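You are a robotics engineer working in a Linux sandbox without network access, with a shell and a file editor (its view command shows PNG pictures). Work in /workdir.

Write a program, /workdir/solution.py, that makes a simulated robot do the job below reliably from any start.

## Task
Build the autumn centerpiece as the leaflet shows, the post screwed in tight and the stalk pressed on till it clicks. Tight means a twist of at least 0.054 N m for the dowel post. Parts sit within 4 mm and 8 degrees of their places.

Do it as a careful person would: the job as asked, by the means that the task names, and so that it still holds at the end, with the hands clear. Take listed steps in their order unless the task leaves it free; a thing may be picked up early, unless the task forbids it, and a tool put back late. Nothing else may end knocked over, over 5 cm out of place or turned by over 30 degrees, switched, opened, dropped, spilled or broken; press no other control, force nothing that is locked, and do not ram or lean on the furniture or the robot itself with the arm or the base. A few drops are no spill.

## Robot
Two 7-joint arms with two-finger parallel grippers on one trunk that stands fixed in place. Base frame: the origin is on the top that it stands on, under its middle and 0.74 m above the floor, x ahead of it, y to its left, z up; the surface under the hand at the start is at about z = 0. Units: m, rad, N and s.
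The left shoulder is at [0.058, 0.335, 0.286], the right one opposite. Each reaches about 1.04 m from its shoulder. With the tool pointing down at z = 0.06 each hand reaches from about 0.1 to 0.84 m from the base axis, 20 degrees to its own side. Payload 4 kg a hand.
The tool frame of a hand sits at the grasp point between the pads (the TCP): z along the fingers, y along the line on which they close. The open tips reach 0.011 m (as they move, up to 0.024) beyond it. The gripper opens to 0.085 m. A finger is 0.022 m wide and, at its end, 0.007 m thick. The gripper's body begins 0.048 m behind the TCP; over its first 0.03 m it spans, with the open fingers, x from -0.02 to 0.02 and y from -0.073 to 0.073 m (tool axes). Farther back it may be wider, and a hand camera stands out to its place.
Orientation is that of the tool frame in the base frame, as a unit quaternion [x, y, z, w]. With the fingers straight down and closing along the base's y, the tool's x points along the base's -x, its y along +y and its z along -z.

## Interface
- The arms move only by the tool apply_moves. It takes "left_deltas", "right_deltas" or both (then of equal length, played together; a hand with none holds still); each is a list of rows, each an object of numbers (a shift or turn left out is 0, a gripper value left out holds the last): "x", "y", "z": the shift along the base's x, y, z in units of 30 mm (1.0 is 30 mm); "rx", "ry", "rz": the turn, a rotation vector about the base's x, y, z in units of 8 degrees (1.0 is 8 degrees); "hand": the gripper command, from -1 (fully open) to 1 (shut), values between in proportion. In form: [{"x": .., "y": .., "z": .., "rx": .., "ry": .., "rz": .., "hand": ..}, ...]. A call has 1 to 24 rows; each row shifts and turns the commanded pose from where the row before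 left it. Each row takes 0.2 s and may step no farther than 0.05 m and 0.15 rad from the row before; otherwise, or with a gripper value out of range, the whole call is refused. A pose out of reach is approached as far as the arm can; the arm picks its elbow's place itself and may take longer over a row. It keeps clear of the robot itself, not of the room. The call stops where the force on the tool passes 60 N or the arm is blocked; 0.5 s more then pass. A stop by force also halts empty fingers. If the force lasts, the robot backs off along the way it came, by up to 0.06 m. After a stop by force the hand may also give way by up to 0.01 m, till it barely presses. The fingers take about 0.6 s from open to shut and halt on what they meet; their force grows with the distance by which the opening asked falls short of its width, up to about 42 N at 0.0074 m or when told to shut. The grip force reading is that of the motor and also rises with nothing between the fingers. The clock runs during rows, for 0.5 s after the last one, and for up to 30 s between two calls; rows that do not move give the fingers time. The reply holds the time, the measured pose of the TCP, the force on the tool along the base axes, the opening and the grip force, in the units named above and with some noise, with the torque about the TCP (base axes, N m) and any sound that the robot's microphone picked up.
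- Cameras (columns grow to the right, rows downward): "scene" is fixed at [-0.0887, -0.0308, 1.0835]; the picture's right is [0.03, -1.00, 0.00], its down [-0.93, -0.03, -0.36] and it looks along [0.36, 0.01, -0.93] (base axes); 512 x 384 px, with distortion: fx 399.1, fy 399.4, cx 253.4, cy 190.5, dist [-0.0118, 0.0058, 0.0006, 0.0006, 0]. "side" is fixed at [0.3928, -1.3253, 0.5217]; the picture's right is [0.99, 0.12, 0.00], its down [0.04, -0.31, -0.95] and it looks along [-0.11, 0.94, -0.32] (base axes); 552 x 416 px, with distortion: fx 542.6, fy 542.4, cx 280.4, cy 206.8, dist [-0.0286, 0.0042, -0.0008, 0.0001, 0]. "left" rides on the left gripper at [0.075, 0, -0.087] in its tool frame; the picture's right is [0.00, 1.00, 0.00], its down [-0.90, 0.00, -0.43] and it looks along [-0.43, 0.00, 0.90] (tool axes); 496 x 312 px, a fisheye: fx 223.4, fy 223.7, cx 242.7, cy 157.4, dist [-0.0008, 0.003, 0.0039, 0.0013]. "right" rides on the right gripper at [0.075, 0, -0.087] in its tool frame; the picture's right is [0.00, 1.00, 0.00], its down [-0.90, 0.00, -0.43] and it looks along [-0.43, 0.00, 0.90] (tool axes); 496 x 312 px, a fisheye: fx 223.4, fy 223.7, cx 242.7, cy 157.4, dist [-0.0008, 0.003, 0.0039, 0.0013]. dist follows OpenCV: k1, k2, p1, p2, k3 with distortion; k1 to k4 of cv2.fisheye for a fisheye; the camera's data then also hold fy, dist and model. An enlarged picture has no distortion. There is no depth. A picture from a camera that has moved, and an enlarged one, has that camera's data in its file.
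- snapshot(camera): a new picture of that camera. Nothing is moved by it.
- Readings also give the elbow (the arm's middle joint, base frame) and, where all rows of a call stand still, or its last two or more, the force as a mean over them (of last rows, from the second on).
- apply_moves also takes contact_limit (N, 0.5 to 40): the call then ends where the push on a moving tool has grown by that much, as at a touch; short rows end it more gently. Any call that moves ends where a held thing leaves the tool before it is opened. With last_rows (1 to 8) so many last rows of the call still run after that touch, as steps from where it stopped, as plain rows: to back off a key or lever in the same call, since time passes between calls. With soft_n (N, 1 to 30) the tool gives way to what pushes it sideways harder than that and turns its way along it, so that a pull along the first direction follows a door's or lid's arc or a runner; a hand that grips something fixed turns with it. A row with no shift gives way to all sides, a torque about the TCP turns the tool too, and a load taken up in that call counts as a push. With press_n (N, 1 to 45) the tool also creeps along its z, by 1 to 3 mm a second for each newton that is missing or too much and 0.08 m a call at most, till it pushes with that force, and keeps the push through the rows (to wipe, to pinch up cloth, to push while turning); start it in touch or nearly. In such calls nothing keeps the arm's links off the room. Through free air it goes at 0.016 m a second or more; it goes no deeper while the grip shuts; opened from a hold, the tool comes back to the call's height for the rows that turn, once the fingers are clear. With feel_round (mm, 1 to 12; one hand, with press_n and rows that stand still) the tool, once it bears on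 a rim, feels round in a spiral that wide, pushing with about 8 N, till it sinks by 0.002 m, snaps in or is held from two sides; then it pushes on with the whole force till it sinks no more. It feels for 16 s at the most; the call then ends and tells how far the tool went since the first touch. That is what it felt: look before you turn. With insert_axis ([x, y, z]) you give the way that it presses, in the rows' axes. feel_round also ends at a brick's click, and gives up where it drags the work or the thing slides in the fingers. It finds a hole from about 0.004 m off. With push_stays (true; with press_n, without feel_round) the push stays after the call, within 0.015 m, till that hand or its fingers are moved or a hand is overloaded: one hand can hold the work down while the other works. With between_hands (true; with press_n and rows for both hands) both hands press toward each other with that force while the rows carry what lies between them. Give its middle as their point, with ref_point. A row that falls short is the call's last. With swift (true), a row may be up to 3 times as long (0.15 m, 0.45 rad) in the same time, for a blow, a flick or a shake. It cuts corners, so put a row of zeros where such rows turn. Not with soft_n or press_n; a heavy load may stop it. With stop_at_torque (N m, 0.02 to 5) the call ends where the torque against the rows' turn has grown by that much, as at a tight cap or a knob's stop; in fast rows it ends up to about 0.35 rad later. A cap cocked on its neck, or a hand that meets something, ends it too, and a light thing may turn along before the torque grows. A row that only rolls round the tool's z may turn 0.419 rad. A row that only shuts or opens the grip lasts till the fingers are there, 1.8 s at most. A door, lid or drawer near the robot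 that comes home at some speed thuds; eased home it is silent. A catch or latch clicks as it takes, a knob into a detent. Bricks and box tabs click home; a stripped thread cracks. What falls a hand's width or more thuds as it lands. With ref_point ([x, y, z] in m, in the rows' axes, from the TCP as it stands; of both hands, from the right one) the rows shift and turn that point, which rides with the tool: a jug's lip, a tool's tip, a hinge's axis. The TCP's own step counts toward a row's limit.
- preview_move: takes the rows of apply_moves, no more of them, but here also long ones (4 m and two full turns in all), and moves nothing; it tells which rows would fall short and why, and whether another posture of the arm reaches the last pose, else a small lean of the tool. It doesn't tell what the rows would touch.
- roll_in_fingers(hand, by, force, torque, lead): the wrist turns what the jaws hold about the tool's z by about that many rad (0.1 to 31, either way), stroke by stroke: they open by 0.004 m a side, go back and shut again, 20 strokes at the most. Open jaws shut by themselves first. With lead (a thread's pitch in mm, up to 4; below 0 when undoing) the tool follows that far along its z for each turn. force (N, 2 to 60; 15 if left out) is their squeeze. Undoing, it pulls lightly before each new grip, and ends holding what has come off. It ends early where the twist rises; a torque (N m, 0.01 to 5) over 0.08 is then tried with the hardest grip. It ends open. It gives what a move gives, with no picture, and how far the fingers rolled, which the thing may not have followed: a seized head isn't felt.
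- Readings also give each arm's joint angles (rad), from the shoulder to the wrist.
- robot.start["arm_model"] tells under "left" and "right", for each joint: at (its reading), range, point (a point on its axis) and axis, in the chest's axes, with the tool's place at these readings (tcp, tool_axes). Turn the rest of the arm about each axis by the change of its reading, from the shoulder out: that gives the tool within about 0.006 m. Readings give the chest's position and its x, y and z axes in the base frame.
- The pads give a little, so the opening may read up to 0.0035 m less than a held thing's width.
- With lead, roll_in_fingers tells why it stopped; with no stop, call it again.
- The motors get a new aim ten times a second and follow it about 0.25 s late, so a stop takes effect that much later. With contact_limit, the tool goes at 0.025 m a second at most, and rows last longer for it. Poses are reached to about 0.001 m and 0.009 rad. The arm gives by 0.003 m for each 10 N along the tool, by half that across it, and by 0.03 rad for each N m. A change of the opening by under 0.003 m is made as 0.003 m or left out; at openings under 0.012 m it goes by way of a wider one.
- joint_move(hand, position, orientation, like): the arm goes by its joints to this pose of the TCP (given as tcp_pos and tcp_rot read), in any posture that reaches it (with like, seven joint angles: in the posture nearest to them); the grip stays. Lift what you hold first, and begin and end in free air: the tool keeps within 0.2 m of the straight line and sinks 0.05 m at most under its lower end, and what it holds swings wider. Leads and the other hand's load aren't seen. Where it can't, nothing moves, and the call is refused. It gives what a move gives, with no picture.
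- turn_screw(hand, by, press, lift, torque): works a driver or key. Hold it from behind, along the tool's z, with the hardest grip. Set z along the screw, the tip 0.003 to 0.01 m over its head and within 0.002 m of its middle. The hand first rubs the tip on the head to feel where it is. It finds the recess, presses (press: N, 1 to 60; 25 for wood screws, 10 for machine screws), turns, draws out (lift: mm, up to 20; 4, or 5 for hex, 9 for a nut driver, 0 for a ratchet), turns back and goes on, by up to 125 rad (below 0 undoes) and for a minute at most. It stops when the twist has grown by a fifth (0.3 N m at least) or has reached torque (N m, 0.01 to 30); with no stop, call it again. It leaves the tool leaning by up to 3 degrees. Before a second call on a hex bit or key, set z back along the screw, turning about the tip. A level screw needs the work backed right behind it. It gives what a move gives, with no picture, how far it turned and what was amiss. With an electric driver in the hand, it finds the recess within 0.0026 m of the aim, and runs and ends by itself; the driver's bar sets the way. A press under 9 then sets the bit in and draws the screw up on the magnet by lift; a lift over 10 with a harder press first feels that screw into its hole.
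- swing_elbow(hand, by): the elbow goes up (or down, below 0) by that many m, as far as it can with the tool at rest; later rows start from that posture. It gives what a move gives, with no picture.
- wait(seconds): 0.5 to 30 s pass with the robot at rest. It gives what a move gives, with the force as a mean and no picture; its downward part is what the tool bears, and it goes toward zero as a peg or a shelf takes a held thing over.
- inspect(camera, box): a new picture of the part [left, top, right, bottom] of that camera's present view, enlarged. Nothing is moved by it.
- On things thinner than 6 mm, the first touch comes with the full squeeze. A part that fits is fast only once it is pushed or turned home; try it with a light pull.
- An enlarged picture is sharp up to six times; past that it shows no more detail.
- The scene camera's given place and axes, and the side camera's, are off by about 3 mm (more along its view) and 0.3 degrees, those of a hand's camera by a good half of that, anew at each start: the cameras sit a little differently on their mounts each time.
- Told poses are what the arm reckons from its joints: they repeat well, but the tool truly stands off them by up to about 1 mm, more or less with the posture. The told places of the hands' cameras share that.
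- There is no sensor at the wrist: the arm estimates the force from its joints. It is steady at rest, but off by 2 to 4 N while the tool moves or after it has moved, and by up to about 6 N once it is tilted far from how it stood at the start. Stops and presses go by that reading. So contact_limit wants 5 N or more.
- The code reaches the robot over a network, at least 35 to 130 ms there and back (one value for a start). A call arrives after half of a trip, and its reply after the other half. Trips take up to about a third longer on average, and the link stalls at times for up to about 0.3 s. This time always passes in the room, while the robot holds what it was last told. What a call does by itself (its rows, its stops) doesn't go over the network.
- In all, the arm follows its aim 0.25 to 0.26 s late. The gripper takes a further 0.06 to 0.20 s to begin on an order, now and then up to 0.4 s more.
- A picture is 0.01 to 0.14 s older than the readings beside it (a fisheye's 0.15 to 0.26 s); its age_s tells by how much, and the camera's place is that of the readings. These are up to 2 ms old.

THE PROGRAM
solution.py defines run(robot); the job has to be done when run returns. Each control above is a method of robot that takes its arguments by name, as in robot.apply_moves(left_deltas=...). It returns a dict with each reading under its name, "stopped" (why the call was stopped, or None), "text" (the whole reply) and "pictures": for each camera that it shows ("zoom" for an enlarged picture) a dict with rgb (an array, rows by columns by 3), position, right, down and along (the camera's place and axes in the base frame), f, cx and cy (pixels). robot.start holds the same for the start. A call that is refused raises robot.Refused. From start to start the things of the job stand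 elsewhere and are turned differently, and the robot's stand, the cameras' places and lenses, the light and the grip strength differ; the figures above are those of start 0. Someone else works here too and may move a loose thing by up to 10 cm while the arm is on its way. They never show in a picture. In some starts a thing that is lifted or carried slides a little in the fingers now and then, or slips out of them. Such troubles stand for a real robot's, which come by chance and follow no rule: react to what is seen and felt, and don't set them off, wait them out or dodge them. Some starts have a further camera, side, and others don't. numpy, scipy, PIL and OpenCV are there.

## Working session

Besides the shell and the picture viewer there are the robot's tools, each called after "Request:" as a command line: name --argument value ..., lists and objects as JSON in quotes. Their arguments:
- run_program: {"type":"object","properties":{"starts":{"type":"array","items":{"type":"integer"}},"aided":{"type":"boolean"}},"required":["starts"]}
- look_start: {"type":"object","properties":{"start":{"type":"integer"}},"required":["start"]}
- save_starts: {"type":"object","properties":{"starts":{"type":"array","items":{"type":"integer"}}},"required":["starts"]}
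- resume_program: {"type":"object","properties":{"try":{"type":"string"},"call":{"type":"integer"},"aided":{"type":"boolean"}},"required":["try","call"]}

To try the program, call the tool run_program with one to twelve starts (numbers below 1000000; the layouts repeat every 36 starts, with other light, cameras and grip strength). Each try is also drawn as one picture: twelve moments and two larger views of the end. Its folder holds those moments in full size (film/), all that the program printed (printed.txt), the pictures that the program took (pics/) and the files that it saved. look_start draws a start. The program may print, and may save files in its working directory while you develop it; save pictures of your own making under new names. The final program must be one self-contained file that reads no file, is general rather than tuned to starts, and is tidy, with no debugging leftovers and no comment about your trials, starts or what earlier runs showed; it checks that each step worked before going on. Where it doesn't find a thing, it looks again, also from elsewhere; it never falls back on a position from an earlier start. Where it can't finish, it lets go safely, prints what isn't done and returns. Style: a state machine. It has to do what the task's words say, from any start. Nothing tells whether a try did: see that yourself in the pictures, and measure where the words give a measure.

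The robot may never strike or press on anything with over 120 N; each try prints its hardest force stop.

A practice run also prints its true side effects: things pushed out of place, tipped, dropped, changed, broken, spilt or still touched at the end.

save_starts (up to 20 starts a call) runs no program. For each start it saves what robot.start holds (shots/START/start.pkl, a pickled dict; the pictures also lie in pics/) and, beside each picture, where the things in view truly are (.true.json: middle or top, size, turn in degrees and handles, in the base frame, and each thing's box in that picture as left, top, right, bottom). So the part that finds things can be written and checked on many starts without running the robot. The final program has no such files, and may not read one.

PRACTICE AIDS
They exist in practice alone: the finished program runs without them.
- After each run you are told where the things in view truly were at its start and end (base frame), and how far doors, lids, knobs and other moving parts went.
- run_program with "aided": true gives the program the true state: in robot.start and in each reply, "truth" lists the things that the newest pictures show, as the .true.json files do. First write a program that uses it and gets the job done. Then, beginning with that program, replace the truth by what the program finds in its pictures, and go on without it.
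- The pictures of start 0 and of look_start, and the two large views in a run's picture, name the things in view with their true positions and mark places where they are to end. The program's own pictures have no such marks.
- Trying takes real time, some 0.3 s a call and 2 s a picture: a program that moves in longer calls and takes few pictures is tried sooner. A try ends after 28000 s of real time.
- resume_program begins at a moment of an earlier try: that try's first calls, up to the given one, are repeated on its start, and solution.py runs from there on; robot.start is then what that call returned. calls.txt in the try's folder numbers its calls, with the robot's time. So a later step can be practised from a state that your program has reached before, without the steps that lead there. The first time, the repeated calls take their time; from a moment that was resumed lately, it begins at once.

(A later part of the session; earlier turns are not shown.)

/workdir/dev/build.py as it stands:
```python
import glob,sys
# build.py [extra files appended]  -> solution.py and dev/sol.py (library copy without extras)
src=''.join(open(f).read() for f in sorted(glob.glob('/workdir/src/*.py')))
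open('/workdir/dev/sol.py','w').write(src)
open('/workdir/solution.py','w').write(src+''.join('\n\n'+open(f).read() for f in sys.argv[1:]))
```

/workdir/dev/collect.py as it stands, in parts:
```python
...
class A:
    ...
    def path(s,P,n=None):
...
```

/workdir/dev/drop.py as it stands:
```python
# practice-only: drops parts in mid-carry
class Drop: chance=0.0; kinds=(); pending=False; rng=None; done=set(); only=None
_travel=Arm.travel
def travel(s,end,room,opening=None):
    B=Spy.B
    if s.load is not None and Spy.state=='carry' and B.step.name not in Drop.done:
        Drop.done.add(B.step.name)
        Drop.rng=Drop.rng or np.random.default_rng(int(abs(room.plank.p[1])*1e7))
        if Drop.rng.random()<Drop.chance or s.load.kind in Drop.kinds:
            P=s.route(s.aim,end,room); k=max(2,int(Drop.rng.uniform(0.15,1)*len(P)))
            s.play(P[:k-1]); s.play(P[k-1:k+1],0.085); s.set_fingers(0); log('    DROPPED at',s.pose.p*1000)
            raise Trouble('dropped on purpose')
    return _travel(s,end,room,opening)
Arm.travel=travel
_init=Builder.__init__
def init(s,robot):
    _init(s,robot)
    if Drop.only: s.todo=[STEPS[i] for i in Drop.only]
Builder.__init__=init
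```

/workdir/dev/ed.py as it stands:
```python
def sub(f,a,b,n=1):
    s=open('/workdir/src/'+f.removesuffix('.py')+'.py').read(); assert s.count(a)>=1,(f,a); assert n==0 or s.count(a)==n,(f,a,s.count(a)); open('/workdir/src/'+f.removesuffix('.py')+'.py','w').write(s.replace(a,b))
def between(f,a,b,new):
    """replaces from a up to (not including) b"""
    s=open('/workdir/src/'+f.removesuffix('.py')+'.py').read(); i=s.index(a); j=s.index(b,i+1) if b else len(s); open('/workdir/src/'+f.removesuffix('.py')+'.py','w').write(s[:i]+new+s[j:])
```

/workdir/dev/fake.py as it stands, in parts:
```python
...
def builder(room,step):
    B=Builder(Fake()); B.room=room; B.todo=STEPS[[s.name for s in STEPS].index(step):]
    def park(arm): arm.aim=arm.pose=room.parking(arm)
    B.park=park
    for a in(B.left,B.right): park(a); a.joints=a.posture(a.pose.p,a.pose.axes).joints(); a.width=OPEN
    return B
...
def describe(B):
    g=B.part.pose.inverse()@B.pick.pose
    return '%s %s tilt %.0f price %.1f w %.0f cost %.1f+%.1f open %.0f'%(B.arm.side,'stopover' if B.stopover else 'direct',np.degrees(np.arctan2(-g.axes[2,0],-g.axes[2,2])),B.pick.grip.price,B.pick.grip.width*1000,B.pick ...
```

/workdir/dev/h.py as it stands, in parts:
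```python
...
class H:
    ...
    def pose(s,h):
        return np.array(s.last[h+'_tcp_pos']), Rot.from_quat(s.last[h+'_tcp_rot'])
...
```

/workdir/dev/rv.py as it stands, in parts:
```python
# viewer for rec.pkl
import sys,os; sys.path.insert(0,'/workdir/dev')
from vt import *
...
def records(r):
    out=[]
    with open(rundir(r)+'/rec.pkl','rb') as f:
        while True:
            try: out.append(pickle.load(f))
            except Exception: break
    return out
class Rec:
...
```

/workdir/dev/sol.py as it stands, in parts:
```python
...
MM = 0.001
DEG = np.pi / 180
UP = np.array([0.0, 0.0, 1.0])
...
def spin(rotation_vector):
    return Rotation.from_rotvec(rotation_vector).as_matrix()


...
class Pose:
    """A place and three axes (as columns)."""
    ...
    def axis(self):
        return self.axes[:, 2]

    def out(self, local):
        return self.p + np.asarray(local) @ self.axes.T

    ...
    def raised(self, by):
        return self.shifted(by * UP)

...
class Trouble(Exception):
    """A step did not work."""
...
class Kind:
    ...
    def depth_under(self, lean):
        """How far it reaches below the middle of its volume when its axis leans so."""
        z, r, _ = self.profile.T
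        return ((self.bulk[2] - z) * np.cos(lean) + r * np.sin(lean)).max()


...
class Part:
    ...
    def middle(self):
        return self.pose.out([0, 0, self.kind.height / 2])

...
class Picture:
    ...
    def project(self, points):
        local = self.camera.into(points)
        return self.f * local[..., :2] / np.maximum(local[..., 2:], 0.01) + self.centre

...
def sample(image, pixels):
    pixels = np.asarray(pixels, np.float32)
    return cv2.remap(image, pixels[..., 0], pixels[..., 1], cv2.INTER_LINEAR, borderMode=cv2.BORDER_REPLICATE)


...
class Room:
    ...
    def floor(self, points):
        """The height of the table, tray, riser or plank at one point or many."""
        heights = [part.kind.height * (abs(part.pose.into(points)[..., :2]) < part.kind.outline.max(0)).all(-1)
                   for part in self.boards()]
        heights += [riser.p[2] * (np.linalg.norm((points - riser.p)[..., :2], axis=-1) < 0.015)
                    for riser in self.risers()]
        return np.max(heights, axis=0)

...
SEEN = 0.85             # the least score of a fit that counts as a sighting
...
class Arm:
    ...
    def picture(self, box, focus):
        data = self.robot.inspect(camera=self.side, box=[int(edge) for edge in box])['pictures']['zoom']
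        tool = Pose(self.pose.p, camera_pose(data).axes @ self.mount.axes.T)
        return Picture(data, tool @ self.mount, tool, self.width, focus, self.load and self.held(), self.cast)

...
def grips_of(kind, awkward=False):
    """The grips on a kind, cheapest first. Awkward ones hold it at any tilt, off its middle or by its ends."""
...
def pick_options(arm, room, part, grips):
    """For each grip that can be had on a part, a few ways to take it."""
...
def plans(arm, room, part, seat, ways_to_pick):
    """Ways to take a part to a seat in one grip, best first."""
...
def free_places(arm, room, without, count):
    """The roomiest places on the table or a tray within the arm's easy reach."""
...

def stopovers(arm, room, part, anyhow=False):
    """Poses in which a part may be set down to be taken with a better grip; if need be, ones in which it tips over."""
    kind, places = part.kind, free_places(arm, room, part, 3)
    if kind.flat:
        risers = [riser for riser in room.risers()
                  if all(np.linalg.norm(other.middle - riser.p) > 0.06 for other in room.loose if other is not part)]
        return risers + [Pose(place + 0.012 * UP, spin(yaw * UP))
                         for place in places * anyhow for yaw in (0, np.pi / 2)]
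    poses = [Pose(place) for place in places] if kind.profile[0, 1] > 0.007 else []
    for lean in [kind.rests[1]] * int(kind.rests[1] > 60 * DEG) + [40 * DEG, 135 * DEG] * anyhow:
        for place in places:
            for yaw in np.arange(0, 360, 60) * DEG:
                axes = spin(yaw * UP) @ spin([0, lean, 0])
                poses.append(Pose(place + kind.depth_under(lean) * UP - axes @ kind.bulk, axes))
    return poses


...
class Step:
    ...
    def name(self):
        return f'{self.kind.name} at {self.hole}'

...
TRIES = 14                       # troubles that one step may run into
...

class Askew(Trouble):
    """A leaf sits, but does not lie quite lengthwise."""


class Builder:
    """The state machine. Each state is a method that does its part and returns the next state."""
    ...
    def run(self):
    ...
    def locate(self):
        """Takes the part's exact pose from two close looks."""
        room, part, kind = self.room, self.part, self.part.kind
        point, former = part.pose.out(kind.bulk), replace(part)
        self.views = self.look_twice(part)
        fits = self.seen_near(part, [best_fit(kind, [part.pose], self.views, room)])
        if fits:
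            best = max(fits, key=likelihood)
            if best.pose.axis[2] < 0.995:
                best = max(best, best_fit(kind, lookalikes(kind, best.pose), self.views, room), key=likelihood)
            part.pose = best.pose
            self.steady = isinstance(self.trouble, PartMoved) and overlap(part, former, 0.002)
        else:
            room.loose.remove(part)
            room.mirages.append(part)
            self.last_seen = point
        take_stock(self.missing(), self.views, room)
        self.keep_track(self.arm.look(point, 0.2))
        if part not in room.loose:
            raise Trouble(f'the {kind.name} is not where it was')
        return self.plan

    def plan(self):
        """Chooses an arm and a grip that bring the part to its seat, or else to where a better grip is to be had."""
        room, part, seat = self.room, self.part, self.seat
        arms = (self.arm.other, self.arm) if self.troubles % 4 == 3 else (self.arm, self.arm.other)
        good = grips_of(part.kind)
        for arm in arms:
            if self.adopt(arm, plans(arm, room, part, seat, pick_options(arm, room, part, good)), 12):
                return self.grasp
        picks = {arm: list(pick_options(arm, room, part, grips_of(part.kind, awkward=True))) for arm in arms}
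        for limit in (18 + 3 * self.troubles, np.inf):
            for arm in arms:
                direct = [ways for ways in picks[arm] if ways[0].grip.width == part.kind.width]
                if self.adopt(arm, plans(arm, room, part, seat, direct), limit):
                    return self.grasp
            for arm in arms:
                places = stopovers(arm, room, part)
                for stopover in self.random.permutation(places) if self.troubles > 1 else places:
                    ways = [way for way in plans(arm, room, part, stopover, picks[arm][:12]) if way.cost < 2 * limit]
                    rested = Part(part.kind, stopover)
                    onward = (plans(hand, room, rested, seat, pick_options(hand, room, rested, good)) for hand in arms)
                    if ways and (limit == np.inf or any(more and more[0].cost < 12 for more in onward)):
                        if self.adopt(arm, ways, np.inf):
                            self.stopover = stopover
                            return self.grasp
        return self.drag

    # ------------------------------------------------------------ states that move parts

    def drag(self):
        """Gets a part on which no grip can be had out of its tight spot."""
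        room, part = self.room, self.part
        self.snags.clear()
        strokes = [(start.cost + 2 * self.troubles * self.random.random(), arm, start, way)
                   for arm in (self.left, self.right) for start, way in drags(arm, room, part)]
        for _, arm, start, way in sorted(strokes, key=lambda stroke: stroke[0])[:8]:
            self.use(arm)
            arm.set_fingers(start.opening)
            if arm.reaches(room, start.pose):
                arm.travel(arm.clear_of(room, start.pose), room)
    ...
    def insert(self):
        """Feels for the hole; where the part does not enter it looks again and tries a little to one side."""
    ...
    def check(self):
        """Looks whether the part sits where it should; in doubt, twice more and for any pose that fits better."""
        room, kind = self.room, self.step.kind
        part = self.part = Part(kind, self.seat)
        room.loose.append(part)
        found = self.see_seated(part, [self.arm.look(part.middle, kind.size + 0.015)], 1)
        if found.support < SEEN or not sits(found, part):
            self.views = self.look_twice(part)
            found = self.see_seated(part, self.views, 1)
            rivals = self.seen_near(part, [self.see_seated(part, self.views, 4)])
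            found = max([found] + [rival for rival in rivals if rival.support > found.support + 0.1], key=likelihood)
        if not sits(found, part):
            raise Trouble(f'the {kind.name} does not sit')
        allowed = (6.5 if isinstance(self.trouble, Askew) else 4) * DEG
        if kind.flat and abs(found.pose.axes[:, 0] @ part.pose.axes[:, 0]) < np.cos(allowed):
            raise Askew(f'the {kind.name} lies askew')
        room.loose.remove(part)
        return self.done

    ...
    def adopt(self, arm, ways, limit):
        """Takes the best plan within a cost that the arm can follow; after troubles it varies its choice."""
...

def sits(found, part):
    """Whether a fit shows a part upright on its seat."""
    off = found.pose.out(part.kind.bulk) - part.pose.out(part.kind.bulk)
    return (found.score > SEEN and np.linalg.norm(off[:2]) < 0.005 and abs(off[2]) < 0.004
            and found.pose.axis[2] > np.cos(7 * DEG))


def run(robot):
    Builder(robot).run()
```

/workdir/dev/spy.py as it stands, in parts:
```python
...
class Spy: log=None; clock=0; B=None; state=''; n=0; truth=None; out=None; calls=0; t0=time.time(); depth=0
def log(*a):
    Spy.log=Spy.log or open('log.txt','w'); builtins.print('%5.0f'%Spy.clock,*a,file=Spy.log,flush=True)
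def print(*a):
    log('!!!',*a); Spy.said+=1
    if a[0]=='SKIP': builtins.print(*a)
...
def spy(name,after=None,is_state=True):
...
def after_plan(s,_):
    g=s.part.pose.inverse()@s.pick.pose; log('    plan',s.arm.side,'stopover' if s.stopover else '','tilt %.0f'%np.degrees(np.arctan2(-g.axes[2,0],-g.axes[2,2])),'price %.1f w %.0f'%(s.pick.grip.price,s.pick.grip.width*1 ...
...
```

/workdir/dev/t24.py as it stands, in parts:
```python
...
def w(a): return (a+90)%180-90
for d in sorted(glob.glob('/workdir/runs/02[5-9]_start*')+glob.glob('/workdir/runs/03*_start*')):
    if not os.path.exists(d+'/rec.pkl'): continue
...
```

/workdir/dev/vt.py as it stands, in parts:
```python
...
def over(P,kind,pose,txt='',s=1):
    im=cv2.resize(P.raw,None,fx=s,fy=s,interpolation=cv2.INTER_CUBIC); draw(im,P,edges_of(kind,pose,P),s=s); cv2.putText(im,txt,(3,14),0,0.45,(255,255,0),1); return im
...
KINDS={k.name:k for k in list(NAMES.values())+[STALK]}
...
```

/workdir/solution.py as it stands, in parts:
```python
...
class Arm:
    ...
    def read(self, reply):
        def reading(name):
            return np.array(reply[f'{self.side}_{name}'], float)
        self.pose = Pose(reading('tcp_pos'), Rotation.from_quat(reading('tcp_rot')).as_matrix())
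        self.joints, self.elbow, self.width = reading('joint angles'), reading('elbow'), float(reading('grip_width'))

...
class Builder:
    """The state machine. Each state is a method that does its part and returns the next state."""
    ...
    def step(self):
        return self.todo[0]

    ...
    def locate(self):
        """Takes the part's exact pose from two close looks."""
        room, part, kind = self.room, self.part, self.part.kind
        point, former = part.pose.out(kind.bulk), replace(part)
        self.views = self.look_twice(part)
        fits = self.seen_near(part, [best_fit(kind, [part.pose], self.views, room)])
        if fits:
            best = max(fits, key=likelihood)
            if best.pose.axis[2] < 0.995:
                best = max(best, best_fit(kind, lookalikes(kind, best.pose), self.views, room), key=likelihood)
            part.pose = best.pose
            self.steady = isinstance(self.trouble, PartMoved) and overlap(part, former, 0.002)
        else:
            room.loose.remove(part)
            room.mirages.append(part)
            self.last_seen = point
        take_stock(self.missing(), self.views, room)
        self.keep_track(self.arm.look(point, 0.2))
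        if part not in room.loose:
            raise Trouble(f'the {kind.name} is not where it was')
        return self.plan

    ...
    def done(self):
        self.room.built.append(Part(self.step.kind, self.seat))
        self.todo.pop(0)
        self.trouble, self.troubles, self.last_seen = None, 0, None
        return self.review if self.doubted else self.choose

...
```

```bash
cd /workdir; cat > dev/t25.py <<'E'
import sys,glob; sys.path.insert(0,'/workdir/dev')
from rv import *
def vein(part,picture):
    along=part.kind.radius*np.r_[-0.7:-0.2:20j,0.2:0.7:20j]
    grid=np.dstack(np.broadcast_arrays(along,np.arange(-12,13)[:,None]*0.25*MM,part.kind.height))
    light=sample(picture.tones[...,2],picture.project(part.pose.out(grid)))
    dips=np.median((light[:-10]+light[10:])/2-light[5:-5],axis=1)
    return dips.max()
up=[];dn=[]
for d in sorted(glob.glob('/workdir/runs/02[2-9]_start*')+glob.glob('/workdir/runs/03*_start*')):
    if not os.path.exists(d+'/rec.pkl'): continue
    R=Rec(d)
    for f in R.fits:
        if 'leaf' in f['kind'] and f['tag']=='locate':
            T=[t for t in R.pics[f['pics'][-1]]['truth'] if t['name']==f['kind'].replace(' ',' wooden ')]
            v=[vein(Part(KINDS[f['kind']],Pose(*f['pose'])),R[n]) for n in f['pics']]
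            (dn if T and T[0]['tilt']>90 else up).append((round(float(max(v)),3),round(float(min(v)),3),f['kind'],d.split('/')[-1],f['pics']))
print(len(up),sorted(up)[:8],sorted(up)[len(up)//2]); print(dn)
E
python3 dev/t25.py
```

```text
165 [(0.128, 0.126, 'small leaf', '027_start54', [49, 50]), (0.143, 0.128, 'small leaf', '022_start13', [45, 46]), (0.144, 0.11, 'small leaf', '028_start75', [50, 51]), (0.147, 0.114, 'small leaf', '027_start51', [43, 44]), (0.147, 0.124, 'small leaf', '029_start85', [169, 170]), (0.147, 0.128, 'small leaf', '022_start2', [45, 46]), (0.149, 0.046, 'small leaf', '029_start84', [159, 160]), (0.149, 0.115, 'small leaf', '024_start3', [49, 50])] (0.252, 0.25, 'large leaf', '027_start47', [51, 52])
[(0.007, 0.001, 'large leaf', '029_start82', [44, 45])]
```

```bash
cd /workdir/dev; grep -n "^def \|^class " ../src/d2_find.py ../src/c_vision.py; grep -n "def overlap" -A8 ../src/*.py; grep -n "def fill_of" -A14 ../src/*.py
```

```text
../src/d2_find.py:12:def pad_edges(hand, opening):
../src/d2_find.py:25:def find_board(kind, pictures, yaws, where=True):
../src/d2_find.py:42:def find_tray(side, pictures):
../src/d2_find.py:47:def colour_cast(tray, pictures):
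../src/d2_find.py:57:def find_plank(pictures):
../src/d2_find.py:66:def find_leaflet(room, pictures):
../src/d2_find.py:78:class Spot:
../src/d2_find.py:94:def patches(kind, picture):
../src/d2_find.py:102:def spots(kind, pictures, room):
../src/d2_find.py:122:def resting_freedom(kind, pose, shift=3.5):
../src/d2_find.py:128:def resting_poses(kind, spot, room, raised):
../src/d2_find.py:138:def lookalikes(kind, pose):
../src/d2_find.py:144:def triangulated(kind, spot, pictures):
../src/d2_find.py:154:def best_views(kind, point, pictures):
../src/d2_find.py:160:def likelihood(found):
../src/d2_find.py:165:def fit_resting(kind, pose, motions, pictures, room, effort=1.0):
../src/d2_find.py:175:def best_fit(kind, guesses, pictures, room, shift=3.5):
../src/d2_find.py:187:def fit_at(kind, spot, pictures, room, stereo):
../src/d2_find.py:194:def fit_in_socket(kind, socket, pictures, room):
../src/d2_find.py:202:def light_bars(picture, room, count):
../src/d2_find.py:227:def lying_poses(ends, picture, room):
../src/d2_find.py:237:def sightings(kind, pictures, room, count, stereo=False):
../src/d2_find.py:249:def pinch(kind, view):
../src/d2_find.py:254:def fit_held(kind, guess, view, room, level, upright, turn, effort=1.5):
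../src/d2_find.py:264:def find_held(kind, guess, view, room, anew):
../src/d2_find.py:279:def overlap(part, other, within=0.022):
../src/d2_find.py:283:def news(kind, pictures, room, count):
../src/d2_find.py:294:def take_stock(wanted, pictures, room):
../src/c_vision.py:5:def behind_fingers(eye, points, opening):
../src/c_vision.py:21:class Picture:
../src/c_vision.py:74:def sample(image, pixels):
../src/c_vision.py:79:def colour_at(points, colours, pictures):
../src/c_vision.py:93:class Edges:
../src/c_vision.py:105:def make_edges(points, along, outward, slack, outer, hint=0.0):
../src/c_vision.py:110:def joined(pieces):
../src/c_vision.py:114:def circle(centre, radius, spacing, slack, outer, hint=0.0):
../src/c_vision.py:119:def rim_edges(kind, eye, spacing):
../src/c_vision.py:132:def flat_edges(kind, eye, spacing):
../src/c_vision.py:147:def turned_edges(kind, eye, spacing):
../src/c_vision.py:188:def edges_of(kind, pose, picture, blockers=()):
../src/c_vision.py:204:def freedom(shift=(0, 0, 0), turn=(0, 0, 0), axes=np.eye(3)):
../src/c_vision.py:210:def moved(pose, pivot, motion):
../src/c_vision.py:215:class Probes:
../src/c_vision.py:271:class Fit:
../src/c_vision.py:282:def fit(edges_for, colours, pose, pivot, motions, pictures, effort=1.0):
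../src/c_vision.py:315:def fit_part(kind, pose, motions, pictures, pivot=None, blockers=(), effort=1.0):
../src/c_vision.py:323:def fill_of(part, pictures):
../src/d2_find.py:279:def overlap(part, other, within=0.022):
../src/d2_find.py-280-    return np.linalg.norm(part.pose.out(part.kind.bulk) - other.pose.out(other.kind.bulk)) < within
../src/d2_find.py-281-
../src/d2_find.py-282-
../src/d2_find.py-283-def news(kind, pictures, room, count):
../src/d2_find.py-284-    """The sightings of a kind at places where nothing is known to lie that explains the pictures as well."""
../src/d2_find.py-285-    alike = [other for other in room.loose + room.mirages if other.kind is kind]
../src/d2_find.py-286-    for found in sightings(kind, pictures, room, count):
../src/d2_find.py-287-        part = Part(kind, found.pose)
../src/c_vision.py:323:def fill_of(part, pictures):
../src/c_vision.py-324-    """The share of a part's body that has its colour in the pictures."""
../src/c_vision.py-325-    if not part.kind.colours:
../src/c_vision.py-326-        return 0.5
../src/c_vision.py-327-    chances = colour_at(part.pose.out(part.kind.body), part.kind.colours, pictures)
../src/c_vision.py-328-    return float(np.nansum(chances) / max(np.isfinite(chances).sum(), chances.size / 2))
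```

```bash
cd /workdir/dev; python3 - <<'E'
from ed import *
sub('g_job','''class Askew(Trouble):
    """A leaf sits, but does not lie quite lengthwise."""


''','')
sub('g_job','''        allowed = (6.5 if isinstance(self.trouble, Askew) else 4) * DEG
        if kind.flat and abs(found.pose.axes[:, 0] @ part.pose.axes[:, 0]) < np.cos(allowed):
            raise Askew(f'the {kind.name} lies askew')
''','')
between('g_job','def sits(','def run(robot)','''def sits(found, part):
    """Whether a fit shows a part on its seat, upright and, if it is a leaf, lengthwise."""
    off = found.pose.out(part.kind.bulk) - part.pose.out(part.kind.bulk)
    lengthwise = not part.kind.flat or abs(found.pose.axes[:, 0] @ part.pose.axes[:, 0]) > np.cos(6 * DEG)
    return (found.score > SEEN and np.linalg.norm(off[:2]) < 0.005 and abs(off[2]) < 0.004
            and found.pose.axis[2] > np.cos(7 * DEG) and lengthwise)


''')
sub('d2_find','''def pinch(kind, view):''','''def shows_vein(leaf_part, picture):
    """Whether a leaf lies face up: then a dark line runs along its middle."""
    along, across = leaf_part.kind.radius * np.r_[-0.7:-0.2:20j, 0.2:0.7:20j], np.linspace(-3, 3, 25) * MM
    points = np.dstack(np.broadcast_arrays(along, across[:, None], leaf_part.kind.height))
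    light = sample(picture.tones[..., 2], picture.project(leaf_part.pose.out(points)))
    return np.median((light[:-10] + light[10:]) / 2 - light[5:-5], axis=1).max() > 0.05


def pinch(kind, view):''')
sub('g_job','''            raise Trouble(f'the {kind.name} is not where it was')
        return self.plan
''','''            raise Trouble(f'the {kind.name} is not where it was')
        if kind.flat and not any(shows_vein(part, view) for view in self.views):
            print(f'the {kind.name} lies face down')
            return self.plan_overturn if self.troubles < TRIES - 4 else self.plan
        return self.plan
''')
sub('g_job','''        return self.drag

''','''        return self.drag

    def plan_overturn(self):
        """Chooses an arm and a grip that stand a leaf on its tip, leaning so that it falls onto its other face."""
        room, part = self.room, self.part
        for arm in (self.arm, self.arm.other):
            picks = list(pick_options(arm, room, part, grips_of(part.kind, awkward=True)))
            for stopover in leaning_poses(part.kind, free_places(arm, room, part, 3), 112 * DEG):
                if self.adopt(arm, plans(arm, room, part, stopover, picks), 18 + 3 * self.troubles):
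                    self.stopover = stopover
                    return self.grasp
        return self.drag

''')
between('f_plan','def stopovers(',None,'''def leaning_poses(kind, places, lean):
    """Poses in which a part touches the floor at these places, with its axis leaning so."""
    turns = [spin(yaw * UP) @ spin([0, lean, 0]) for yaw in np.arange(0, 360, 60) * DEG]
    return [Pose(place + kind.depth_under(lean) * UP - axes @ kind.bulk, axes) for place in places for axes in turns]


def stopovers(arm, room, part, anyhow=False):
    """Poses in which a part may be set down to be taken with a better grip; if need be, ones in which it tips over."""
    kind, places = part.kind, free_places(arm, room, part, 3)
    if kind.flat:
        risers = [riser for riser in room.risers()
                  if all(np.linalg.norm(other.middle - riser.p) > 0.06 for other in room.loose if other is not part)]
        return risers + [Pose(place + 0.012 * UP, spin(yaw * UP))
                         for place in places * anyhow for yaw in (0, np.pi / 2)]
    poses = [Pose(place) for place in places] if kind.profile[0, 1] > 0.007 else []
    for lean in [kind.rests[1]] * int(kind.rests[1] > 60 * DEG) + [40 * DEG, 135 * DEG] * anyhow:
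        poses += leaning_poses(kind, places, lean)
    return poses
''')
E
cd /workdir; python3 dev/build.py; cat dev/t22.py; cat dev/fake.py
```

```text
# plans at all recorded locate moments
from fake import *
for d in sorted(glob.glob(f'/workdir/runs/{sys.argv[1]}*'))[int(sys.argv[2])::2]:
    R=Rec(d)
    for f in R.fits:
        if f['tag']=='locate':
            n=f['pics'][-1]; room=R.room(n); B=builder(room,R.pics[n]['step']); kind=KINDS[f['kind']]
            B.arm=B.left if R.pics[n]['side']=='left' else B.right
            B.part=min((p for p in room.loose if p.kind is kind),key=lambda p:np.linalg.norm(p.middle-R.pics[n]['focus'])); B.part.pose=Pose(*f['pose'])
            t=time.time(); r=B.plan()
            if r==B.drag: print(d[-7:],n,kind.name,'| drag',flush=True); continue
            m=[float(B.arm.posture(p.p,p.axes).margin(room)) for p in (B.pick.pose,B.place.pose)]
            print(d[-7:],n,kind.name,'|',describe(B),'margins %.2f %.2f'%tuple(m),flush=True)
# offline planning on recorded rooms
import sys; sys.path.insert(0,'/workdir/dev')
from rv import *
import sol, time
START=pickle.load(open('/workdir/shots/0/start.pkl','rb'))
class Fake:
    start=START
    class Refused(Exception): pass
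    def preview_move(s,**k): return dict(text='ok')
def builder(room,step):
    B=Builder(Fake()); B.room=room; B.todo=STEPS[[s.name for s in STEPS].index(step):]
    def park(arm): arm.aim=arm.pose=room.parking(arm)
    B.park=park
    for a in(B.left,B.right): park(a); a.joints=a.posture(a.pose.p,a.pose.axes).joints(); a.width=OPEN
    return B
def recorded(run,n):
    R=Rec(run); room=R.room(n); B=builder(room,R.pics[n]['step'])
    B.part=min((p for p in room.loose if p.kind is B.step.kind),key=lambda p:np.linalg.norm(p.middle-R.pics[n]['focus']))
    return B
def describe(B):
    g=B.part.pose.inverse()@B.pick.pose
    return '%s %s tilt %.0f price %.1f w %.0f cost %.1f+%.1f open %.0f'%(B.arm.side,'stopover' if B.stopover else 'direct',np.degrees(np.arctan2(-g.axes[2,0],-g.axes[2,2])),B.pick.grip.price,B.pick.grip.width*1000,B.pick.cost,B.place.cost,B.pick.opening*1000)
```

```bash
cd /workdir/dev; cat > t26.py <<'E'
from fake import *
for d in sorted(glob.glob('/workdir/runs/02[7-9]*')):
    R=Rec(d)
    for f in R.fits:
        if f['tag']=='locate' and 'leaf' in f['kind'] and (abs(f['pose'][0][2]-0.018)>0.004 or d.endswith('82')):
            n=f['pics'][-1]; room=R.room(n); B=builder(room,R.pics[n]['step']); kind=KINDS[f['kind']]
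            B.arm=B.left if R.pics[n]['side']=='left' else B.right; B.troubles=1
            B.part=min((p for p in room.loose if p.kind is kind),key=lambda p:np.linalg.norm(p.middle-R.pics[n]['focus'])); B.part.pose=Pose(*f['pose'])
            t=time.time(); r=B.plan_overturn()
            if r==B.drag: print(d[-7:],n,kind.name,(B.part.pose.p*1000).round(),'| drag %.1fs'%(time.time()-t),flush=True); continue
            print(d[-7:],n,kind.name,(B.part.pose.p*1000).round(),'|',describe(B),'drop',B.place.drop,'%.1fs'%(time.time()-t),flush=True)
E
python3 t26.py
```

```text
start59 30 large leaf [283.  84.   5.] | right stopover tilt 34 price 11.5 w 48 cost 18.7+2.0 open 53 drop 0.0 1.1s
start59 34 large leaf [283.  86.   4.] | drag 2.6s
start59 38 large leaf [283.  85.   4.] | drag 2.5s
start59 42 large leaf [283.  85.   4.] | drag 2.9s
start59 46 large leaf [283.  85.   4.] | drag 2.8s
start59 50 large leaf [283.  85.   4.] | drag 2.5s
start59 54 large leaf [283.  85.   5.] | drag 2.4s
start76 58 small leaf [313. -82.  -1.] | drag 1.5s
start76 65 small leaf [324. -69.  -1.] | right stopover tilt 44 price 14.1 w 40 cost 17.9+1.1 open 49 drop 0.0 3.8s
start76 69 small leaf [316. -72.  -1.] | drag 1.9s
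start80 30 large leaf [271. -50.  30.] | right stopover tilt 34 price 13.5 w 48 cost 15.8+4.4 open 64 drop 0.0 3.0s
start80 34 large leaf [270. -54.  31.] | right stopover tilt 34 price 6.9 w 48 cost 12.5+3.7 open 64 drop 0.0 5.2s
start81 51 small leaf [ 221. -134.    0.] | drag 0.8s
start81 54 small leaf [ 224. -134.   -1.] | drag 1.1s
start81 57 small leaf [ 203. -148.    1.] | right stopover tilt 38 price 7.2 w 40 cost 10.0+3.3 open 56 drop 0.012 7.3s
start82 24 large leaf [345. 190.  18.] | left stopover tilt -45 price 6.9 w 48 cost 11.1+3.0 open 64 drop 0.012 2.8s
start82 34 large leaf [231. -84.  30.] | right stopover tilt 44 price 14.1 w 48 cost 15.7+0.9 open 64 drop 0.0 0.8s
start82 38 large leaf [232. -85.  31.] | right stopover tilt 44 price 7.5 w 48 cost 9.7+0.8 open 64 drop 0.0 1.0s
start82 45 large leaf [ 285. -113.   31.] | right stopover tilt 44 price 7.5 w 48 cost 9.8+0.8 open 64 drop 0.0 1.4s
start82 52 large leaf [ 289. -115.   31.] | right stopover tilt 44 price 7.5 w 48 cost 9.7+0.8 open 64 drop 0.0 1.5s
start82 215 small leaf [ 348. -322.   17.] | right stopover tilt 34 price 0.6 w 40 cost 3.6+9.3 open 56 drop 0.008 13.0s
start82 227 small leaf [231. -85.  77.] | right stopover tilt -60 price 9.4 w 40 cost 16.0+3.2 open 56 drop 0.012 6.1s
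start83 36 large leaf [276.  12.  30.] | right stopover tilt -60 price 11.3 w 48 cost 14.9+1.2 open 64 drop 0.004 0.9s
start83 40 large leaf [277.  10.  31.] | right stopover tilt -60 price 11.3 w 48 cost 14.3+1.2 open 64 drop 0.004 1.0s
start83 177 small leaf [277.  11.  76.] | right stopover tilt -60 price 11.3 w 40 cost 14.4+2.2 open 56 drop 0.012 2.3s
start84 34 large leaf [ 243. -124.   31.] | right stopover tilt 44 price 7.5 w 48 cost 10.3+2.1 open 64 drop 0.0 1.3s
start84 160 small leaf [ 245. -125.   77.] | right stopover tilt 44 price 7.5 w 40 cost 11.1+3.0 open 56 drop 0.008 1.8s
start85 40 large leaf [289.   7.  30.] | right stopover tilt 44 price 14.1 w 48 cost 15.6+2.8 open 64 drop 0.012 1.5s
start85 44 large leaf [289.   7.  30.] | right stopover tilt 44 price 14.1 w 48 cost 15.6+2.8 open 64 drop 0.012 1.5s
start85 48 large leaf [287.   7.  30.] | right stopover tilt -60 price 11.3 w 48 cost 17.4+1.7 open 64 drop 0.008 0.9s
start85 180 small leaf [288.   8.  78.] | right stopover tilt -60 price 9.4 w 40 cost 12.4+0.1 open 56 drop 0.0 5.3s
```

```bash
cd /workdir/dev; cat > t27.py <<'E'
from fake import *
for d in sorted(glob.glob('/workdir/runs/02[7-9]*')):
    R=Rec(d)
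    for f in R.fits:
        if f['tag']=='locate' and 'leaf' in f['kind'] and abs(f['pose'][0][2]-0.018)>0.004 and f['pose'][0][2]<0.05:
          out=[]
          for clamp in (0,1):
            n=f['pics'][-1]; room=R.room(n); B=builder(room,R.pics[n]['step']); kind=KINDS[f['kind']]
            B.arm=B.left if R.pics[n]['side']=='left' else B.right; B.troubles=1
            B.part=min((p for p in room.loose if p.kind is kind),key=lambda p:np.linalg.norm(p.middle-R.pics[n]['focus'])); B.part.pose=Pose(*f['pose'])
            sunk=room.floor(B.part.middle)-B.part.pose.p[2]
            if clamp and 0<sunk<0.003: B.part.pose=B.part.pose.raised(sunk)
            r=B.plan()
            out.append('drag' if r==B.drag else describe(B))
          print(d[-7:],n,kind.name[:5],(f['pose'][0]*1000).round(1),'%.1f'%np.degrees(np.arccos(B.part.pose.axis[2])),' || '.join(out),flush=True)
E
python3 t27.py
```

```text
start59 30 large [282.9  84.4   4.8] 6.5 right stopover tilt 34 price 11.5 w 48 cost 18.7+2.0 open 53 || right stopover tilt 34 price 11.5 w 48 cost 18.7+2.0 open 53
start59 34 large [283.   85.6   3.9] 7.0 right stopover tilt -22 price 11.2 w 48 cost 17.6+1.6 open 53 || right stopover tilt -22 price 11.2 w 48 cost 17.6+1.6 open 53
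start59 38 large [283.1  85.3   3.8] 6.8 right stopover tilt -22 price 11.2 w 48 cost 17.7+1.6 open 53 || right stopover tilt -22 price 11.2 w 48 cost 17.7+1.6 open 53
start59 42 large [283.3  85.4   3.7] 7.0 right stopover tilt -22 price 11.2 w 48 cost 17.7+1.6 open 53 || right stopover tilt -22 price 11.2 w 48 cost 17.7+1.6 open 53
start59 46 large [283.3  85.5   4. ] 7.1 right stopover tilt -22 price 11.2 w 48 cost 17.6+1.6 open 53 || right stopover tilt -22 price 11.2 w 48 cost 17.6+1.6 open 53
start59 50 large [283.5  85.4   3.8] 7.1 right stopover tilt -22 price 11.2 w 48 cost 17.7+1.6 open 53 || right stopover tilt -22 price 11.2 w 48 cost 17.7+1.6 open 53
start59 54 large [282.8  85.    4.8] 6.7 right stopover tilt -24 price 10.9 w 48 cost 17.3+2.4 open 53 || right stopover tilt -24 price 10.9 w 48 cost 17.3+2.4 open 53
start76 58 small [313.3 -82.4  -1. ] 0.8 drag || drag
start76 65 small [323.8 -68.9  -1.3] 0.7 right direct tilt 44 price 14.1 w 40 cost 17.9+1.2 open 49 || right direct tilt 44 price 7.5 w 40 cost 12.7+1.5 open 49
start76 69 small [316.2 -72.5  -0.7] 0.4 right stopover tilt -0 price 17.9 w 40 cost 23.0+0.6 open 45 || right stopover tilt -0 price 11.3 w 40 cost 17.6+0.9 open 45
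start80 30 large [271.1 -50.5  29.8] 0.7 right direct tilt -24 price 10.9 w 48 cost 14.0+2.0 open 64 || right direct tilt 44 price 7.5 w 48 cost 10.4+1.4 open 64
start80 34 large [269.6 -53.9  30.6] 0.2 right direct tilt 44 price 7.5 w 48 cost 11.4+1.4 open 64 || right direct tilt 44 price 7.5 w 48 cost 11.2+1.4 open 64
start81 51 small [ 220.5 -134.2    0.1] 0.3 drag || drag
start81 54 small [ 223.6 -133.7   -0.5] 0.1 drag || drag
start81 57 small [ 202.6 -147.8    0.8] 0.3 left direct tilt 38 price 7.2 w 40 cost 10.2+2.2 open 56 || left direct tilt 38 price 7.2 w 40 cost 10.2+2.2 open 56
start82 34 large [231.1 -83.5  30. ] 0.2 right direct tilt -24 price 10.9 w 48 cost 13.8+2.0 open 64 || right direct tilt 44 price 7.5 w 48 cost 9.7+1.5 open 64
start82 38 large [232. -85.  31.] 0.3 right direct tilt 44 price 7.5 w 48 cost 9.7+1.5 open 64 || right direct tilt 44 price 7.5 w 48 cost 9.7+1.5 open 64
start82 45 large [ 284.7 -113.4   30.6] 0.2 right direct tilt 44 price 7.5 w 48 cost 9.8+1.5 open 64 || right direct tilt 44 price 7.5 w 48 cost 9.6+1.5 open 64
start82 52 large [ 288.8 -115.1   31. ] 0.2 right direct tilt 44 price 7.5 w 48 cost 9.7+1.5 open 64 || right direct tilt 44 price 7.5 w 48 cost 9.7+1.5 open 64
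start83 36 large [276.2  11.6  30. ] 0.3 right direct tilt -24 price 10.9 w 48 cost 13.8+1.8 open 64 || right direct tilt 44 price 7.5 w 48 cost 9.8+1.4 open 64
start83 40 large [276.7  10.5  30.9] 0.1 right direct tilt 44 price 7.5 w 48 cost 9.8+1.4 open 64 || right direct tilt 44 price 7.5 w 48 cost 9.7+1.4 open 64
start84 34 large [ 243.2 -124.4   30.7] 0.3 right direct tilt 44 price 7.5 w 48 cost 9.9+1.4 open 64 || right direct tilt 44 price 7.5 w 48 cost 9.7+1.4 open 64
start85 40 large [288.6   7.1  30.1] 0.1 right direct tilt -24 price 10.9 w 48 cost 13.7+1.8 open 64 || right direct tilt 44 price 7.5 w 48 cost 9.7+1.4 open 64
start85 44 large [288.7   6.9  30.2] 0.4 right direct tilt -24 price 10.9 w 48 cost 13.7+1.8 open 64 || right direct tilt 44 price 7.5 w 48 cost 9.8+1.4 open 64
start85 48 large [287.3   7.3  29.9] 0.2 right direct tilt -24 price 10.9 w 48 cost 13.9+1.8 open 64 || right direct tilt 44 price 7.5 w 48 cost 9.7+1.4 open 64
```

```bash
cd /workdir/dev; python3 - <<'E'
from ed import *
sub('g_job','''            part.pose = best.pose
''','''            sunk = room.floor(best.pose.p) - best.pose.p[2]
            part.pose = best.pose.raised(sunk if kind.flat and 0 < sunk < 0.003 else 0.0)
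''')
E
cat > flip.py <<'E'
# practice-only: each leaf is first taken for face down, so it is turned over twice
class Flip: done=set()
_vein=shows_vein
def shows_vein(part,pic):
    r=_vein(part,pic); log('    vein',r)
    return r and part.kind in Flip.done
_leave=Builder.leave
def leave(s):
    if s.stopover and s.stopover.axis[2]<0: Flip.done.add(s.step.kind)
    return _leave(s)
leave.__name__='leave'; Builder.leave=leave
spy('plan_overturn',lambda s,_: s.stopover and after_plan(s,_))
Builder.doubt_neighbours=lambda s,p: None
TRIES=14
E
cat > /tmp/cfg.py <<'E'
Drop.chance=0.0; Spy.cap=2500; Drop.only=[0,1,2,3]
E
cd /workdir; python3 dev/build.py dev/spy.py dev/drop.py dev/flip.py /tmp/cfg.py; python3 -c "import ast;ast.parse(open('solution.py').read())"; awk 'length>120' src/*.py
```

```text
(no output)
```

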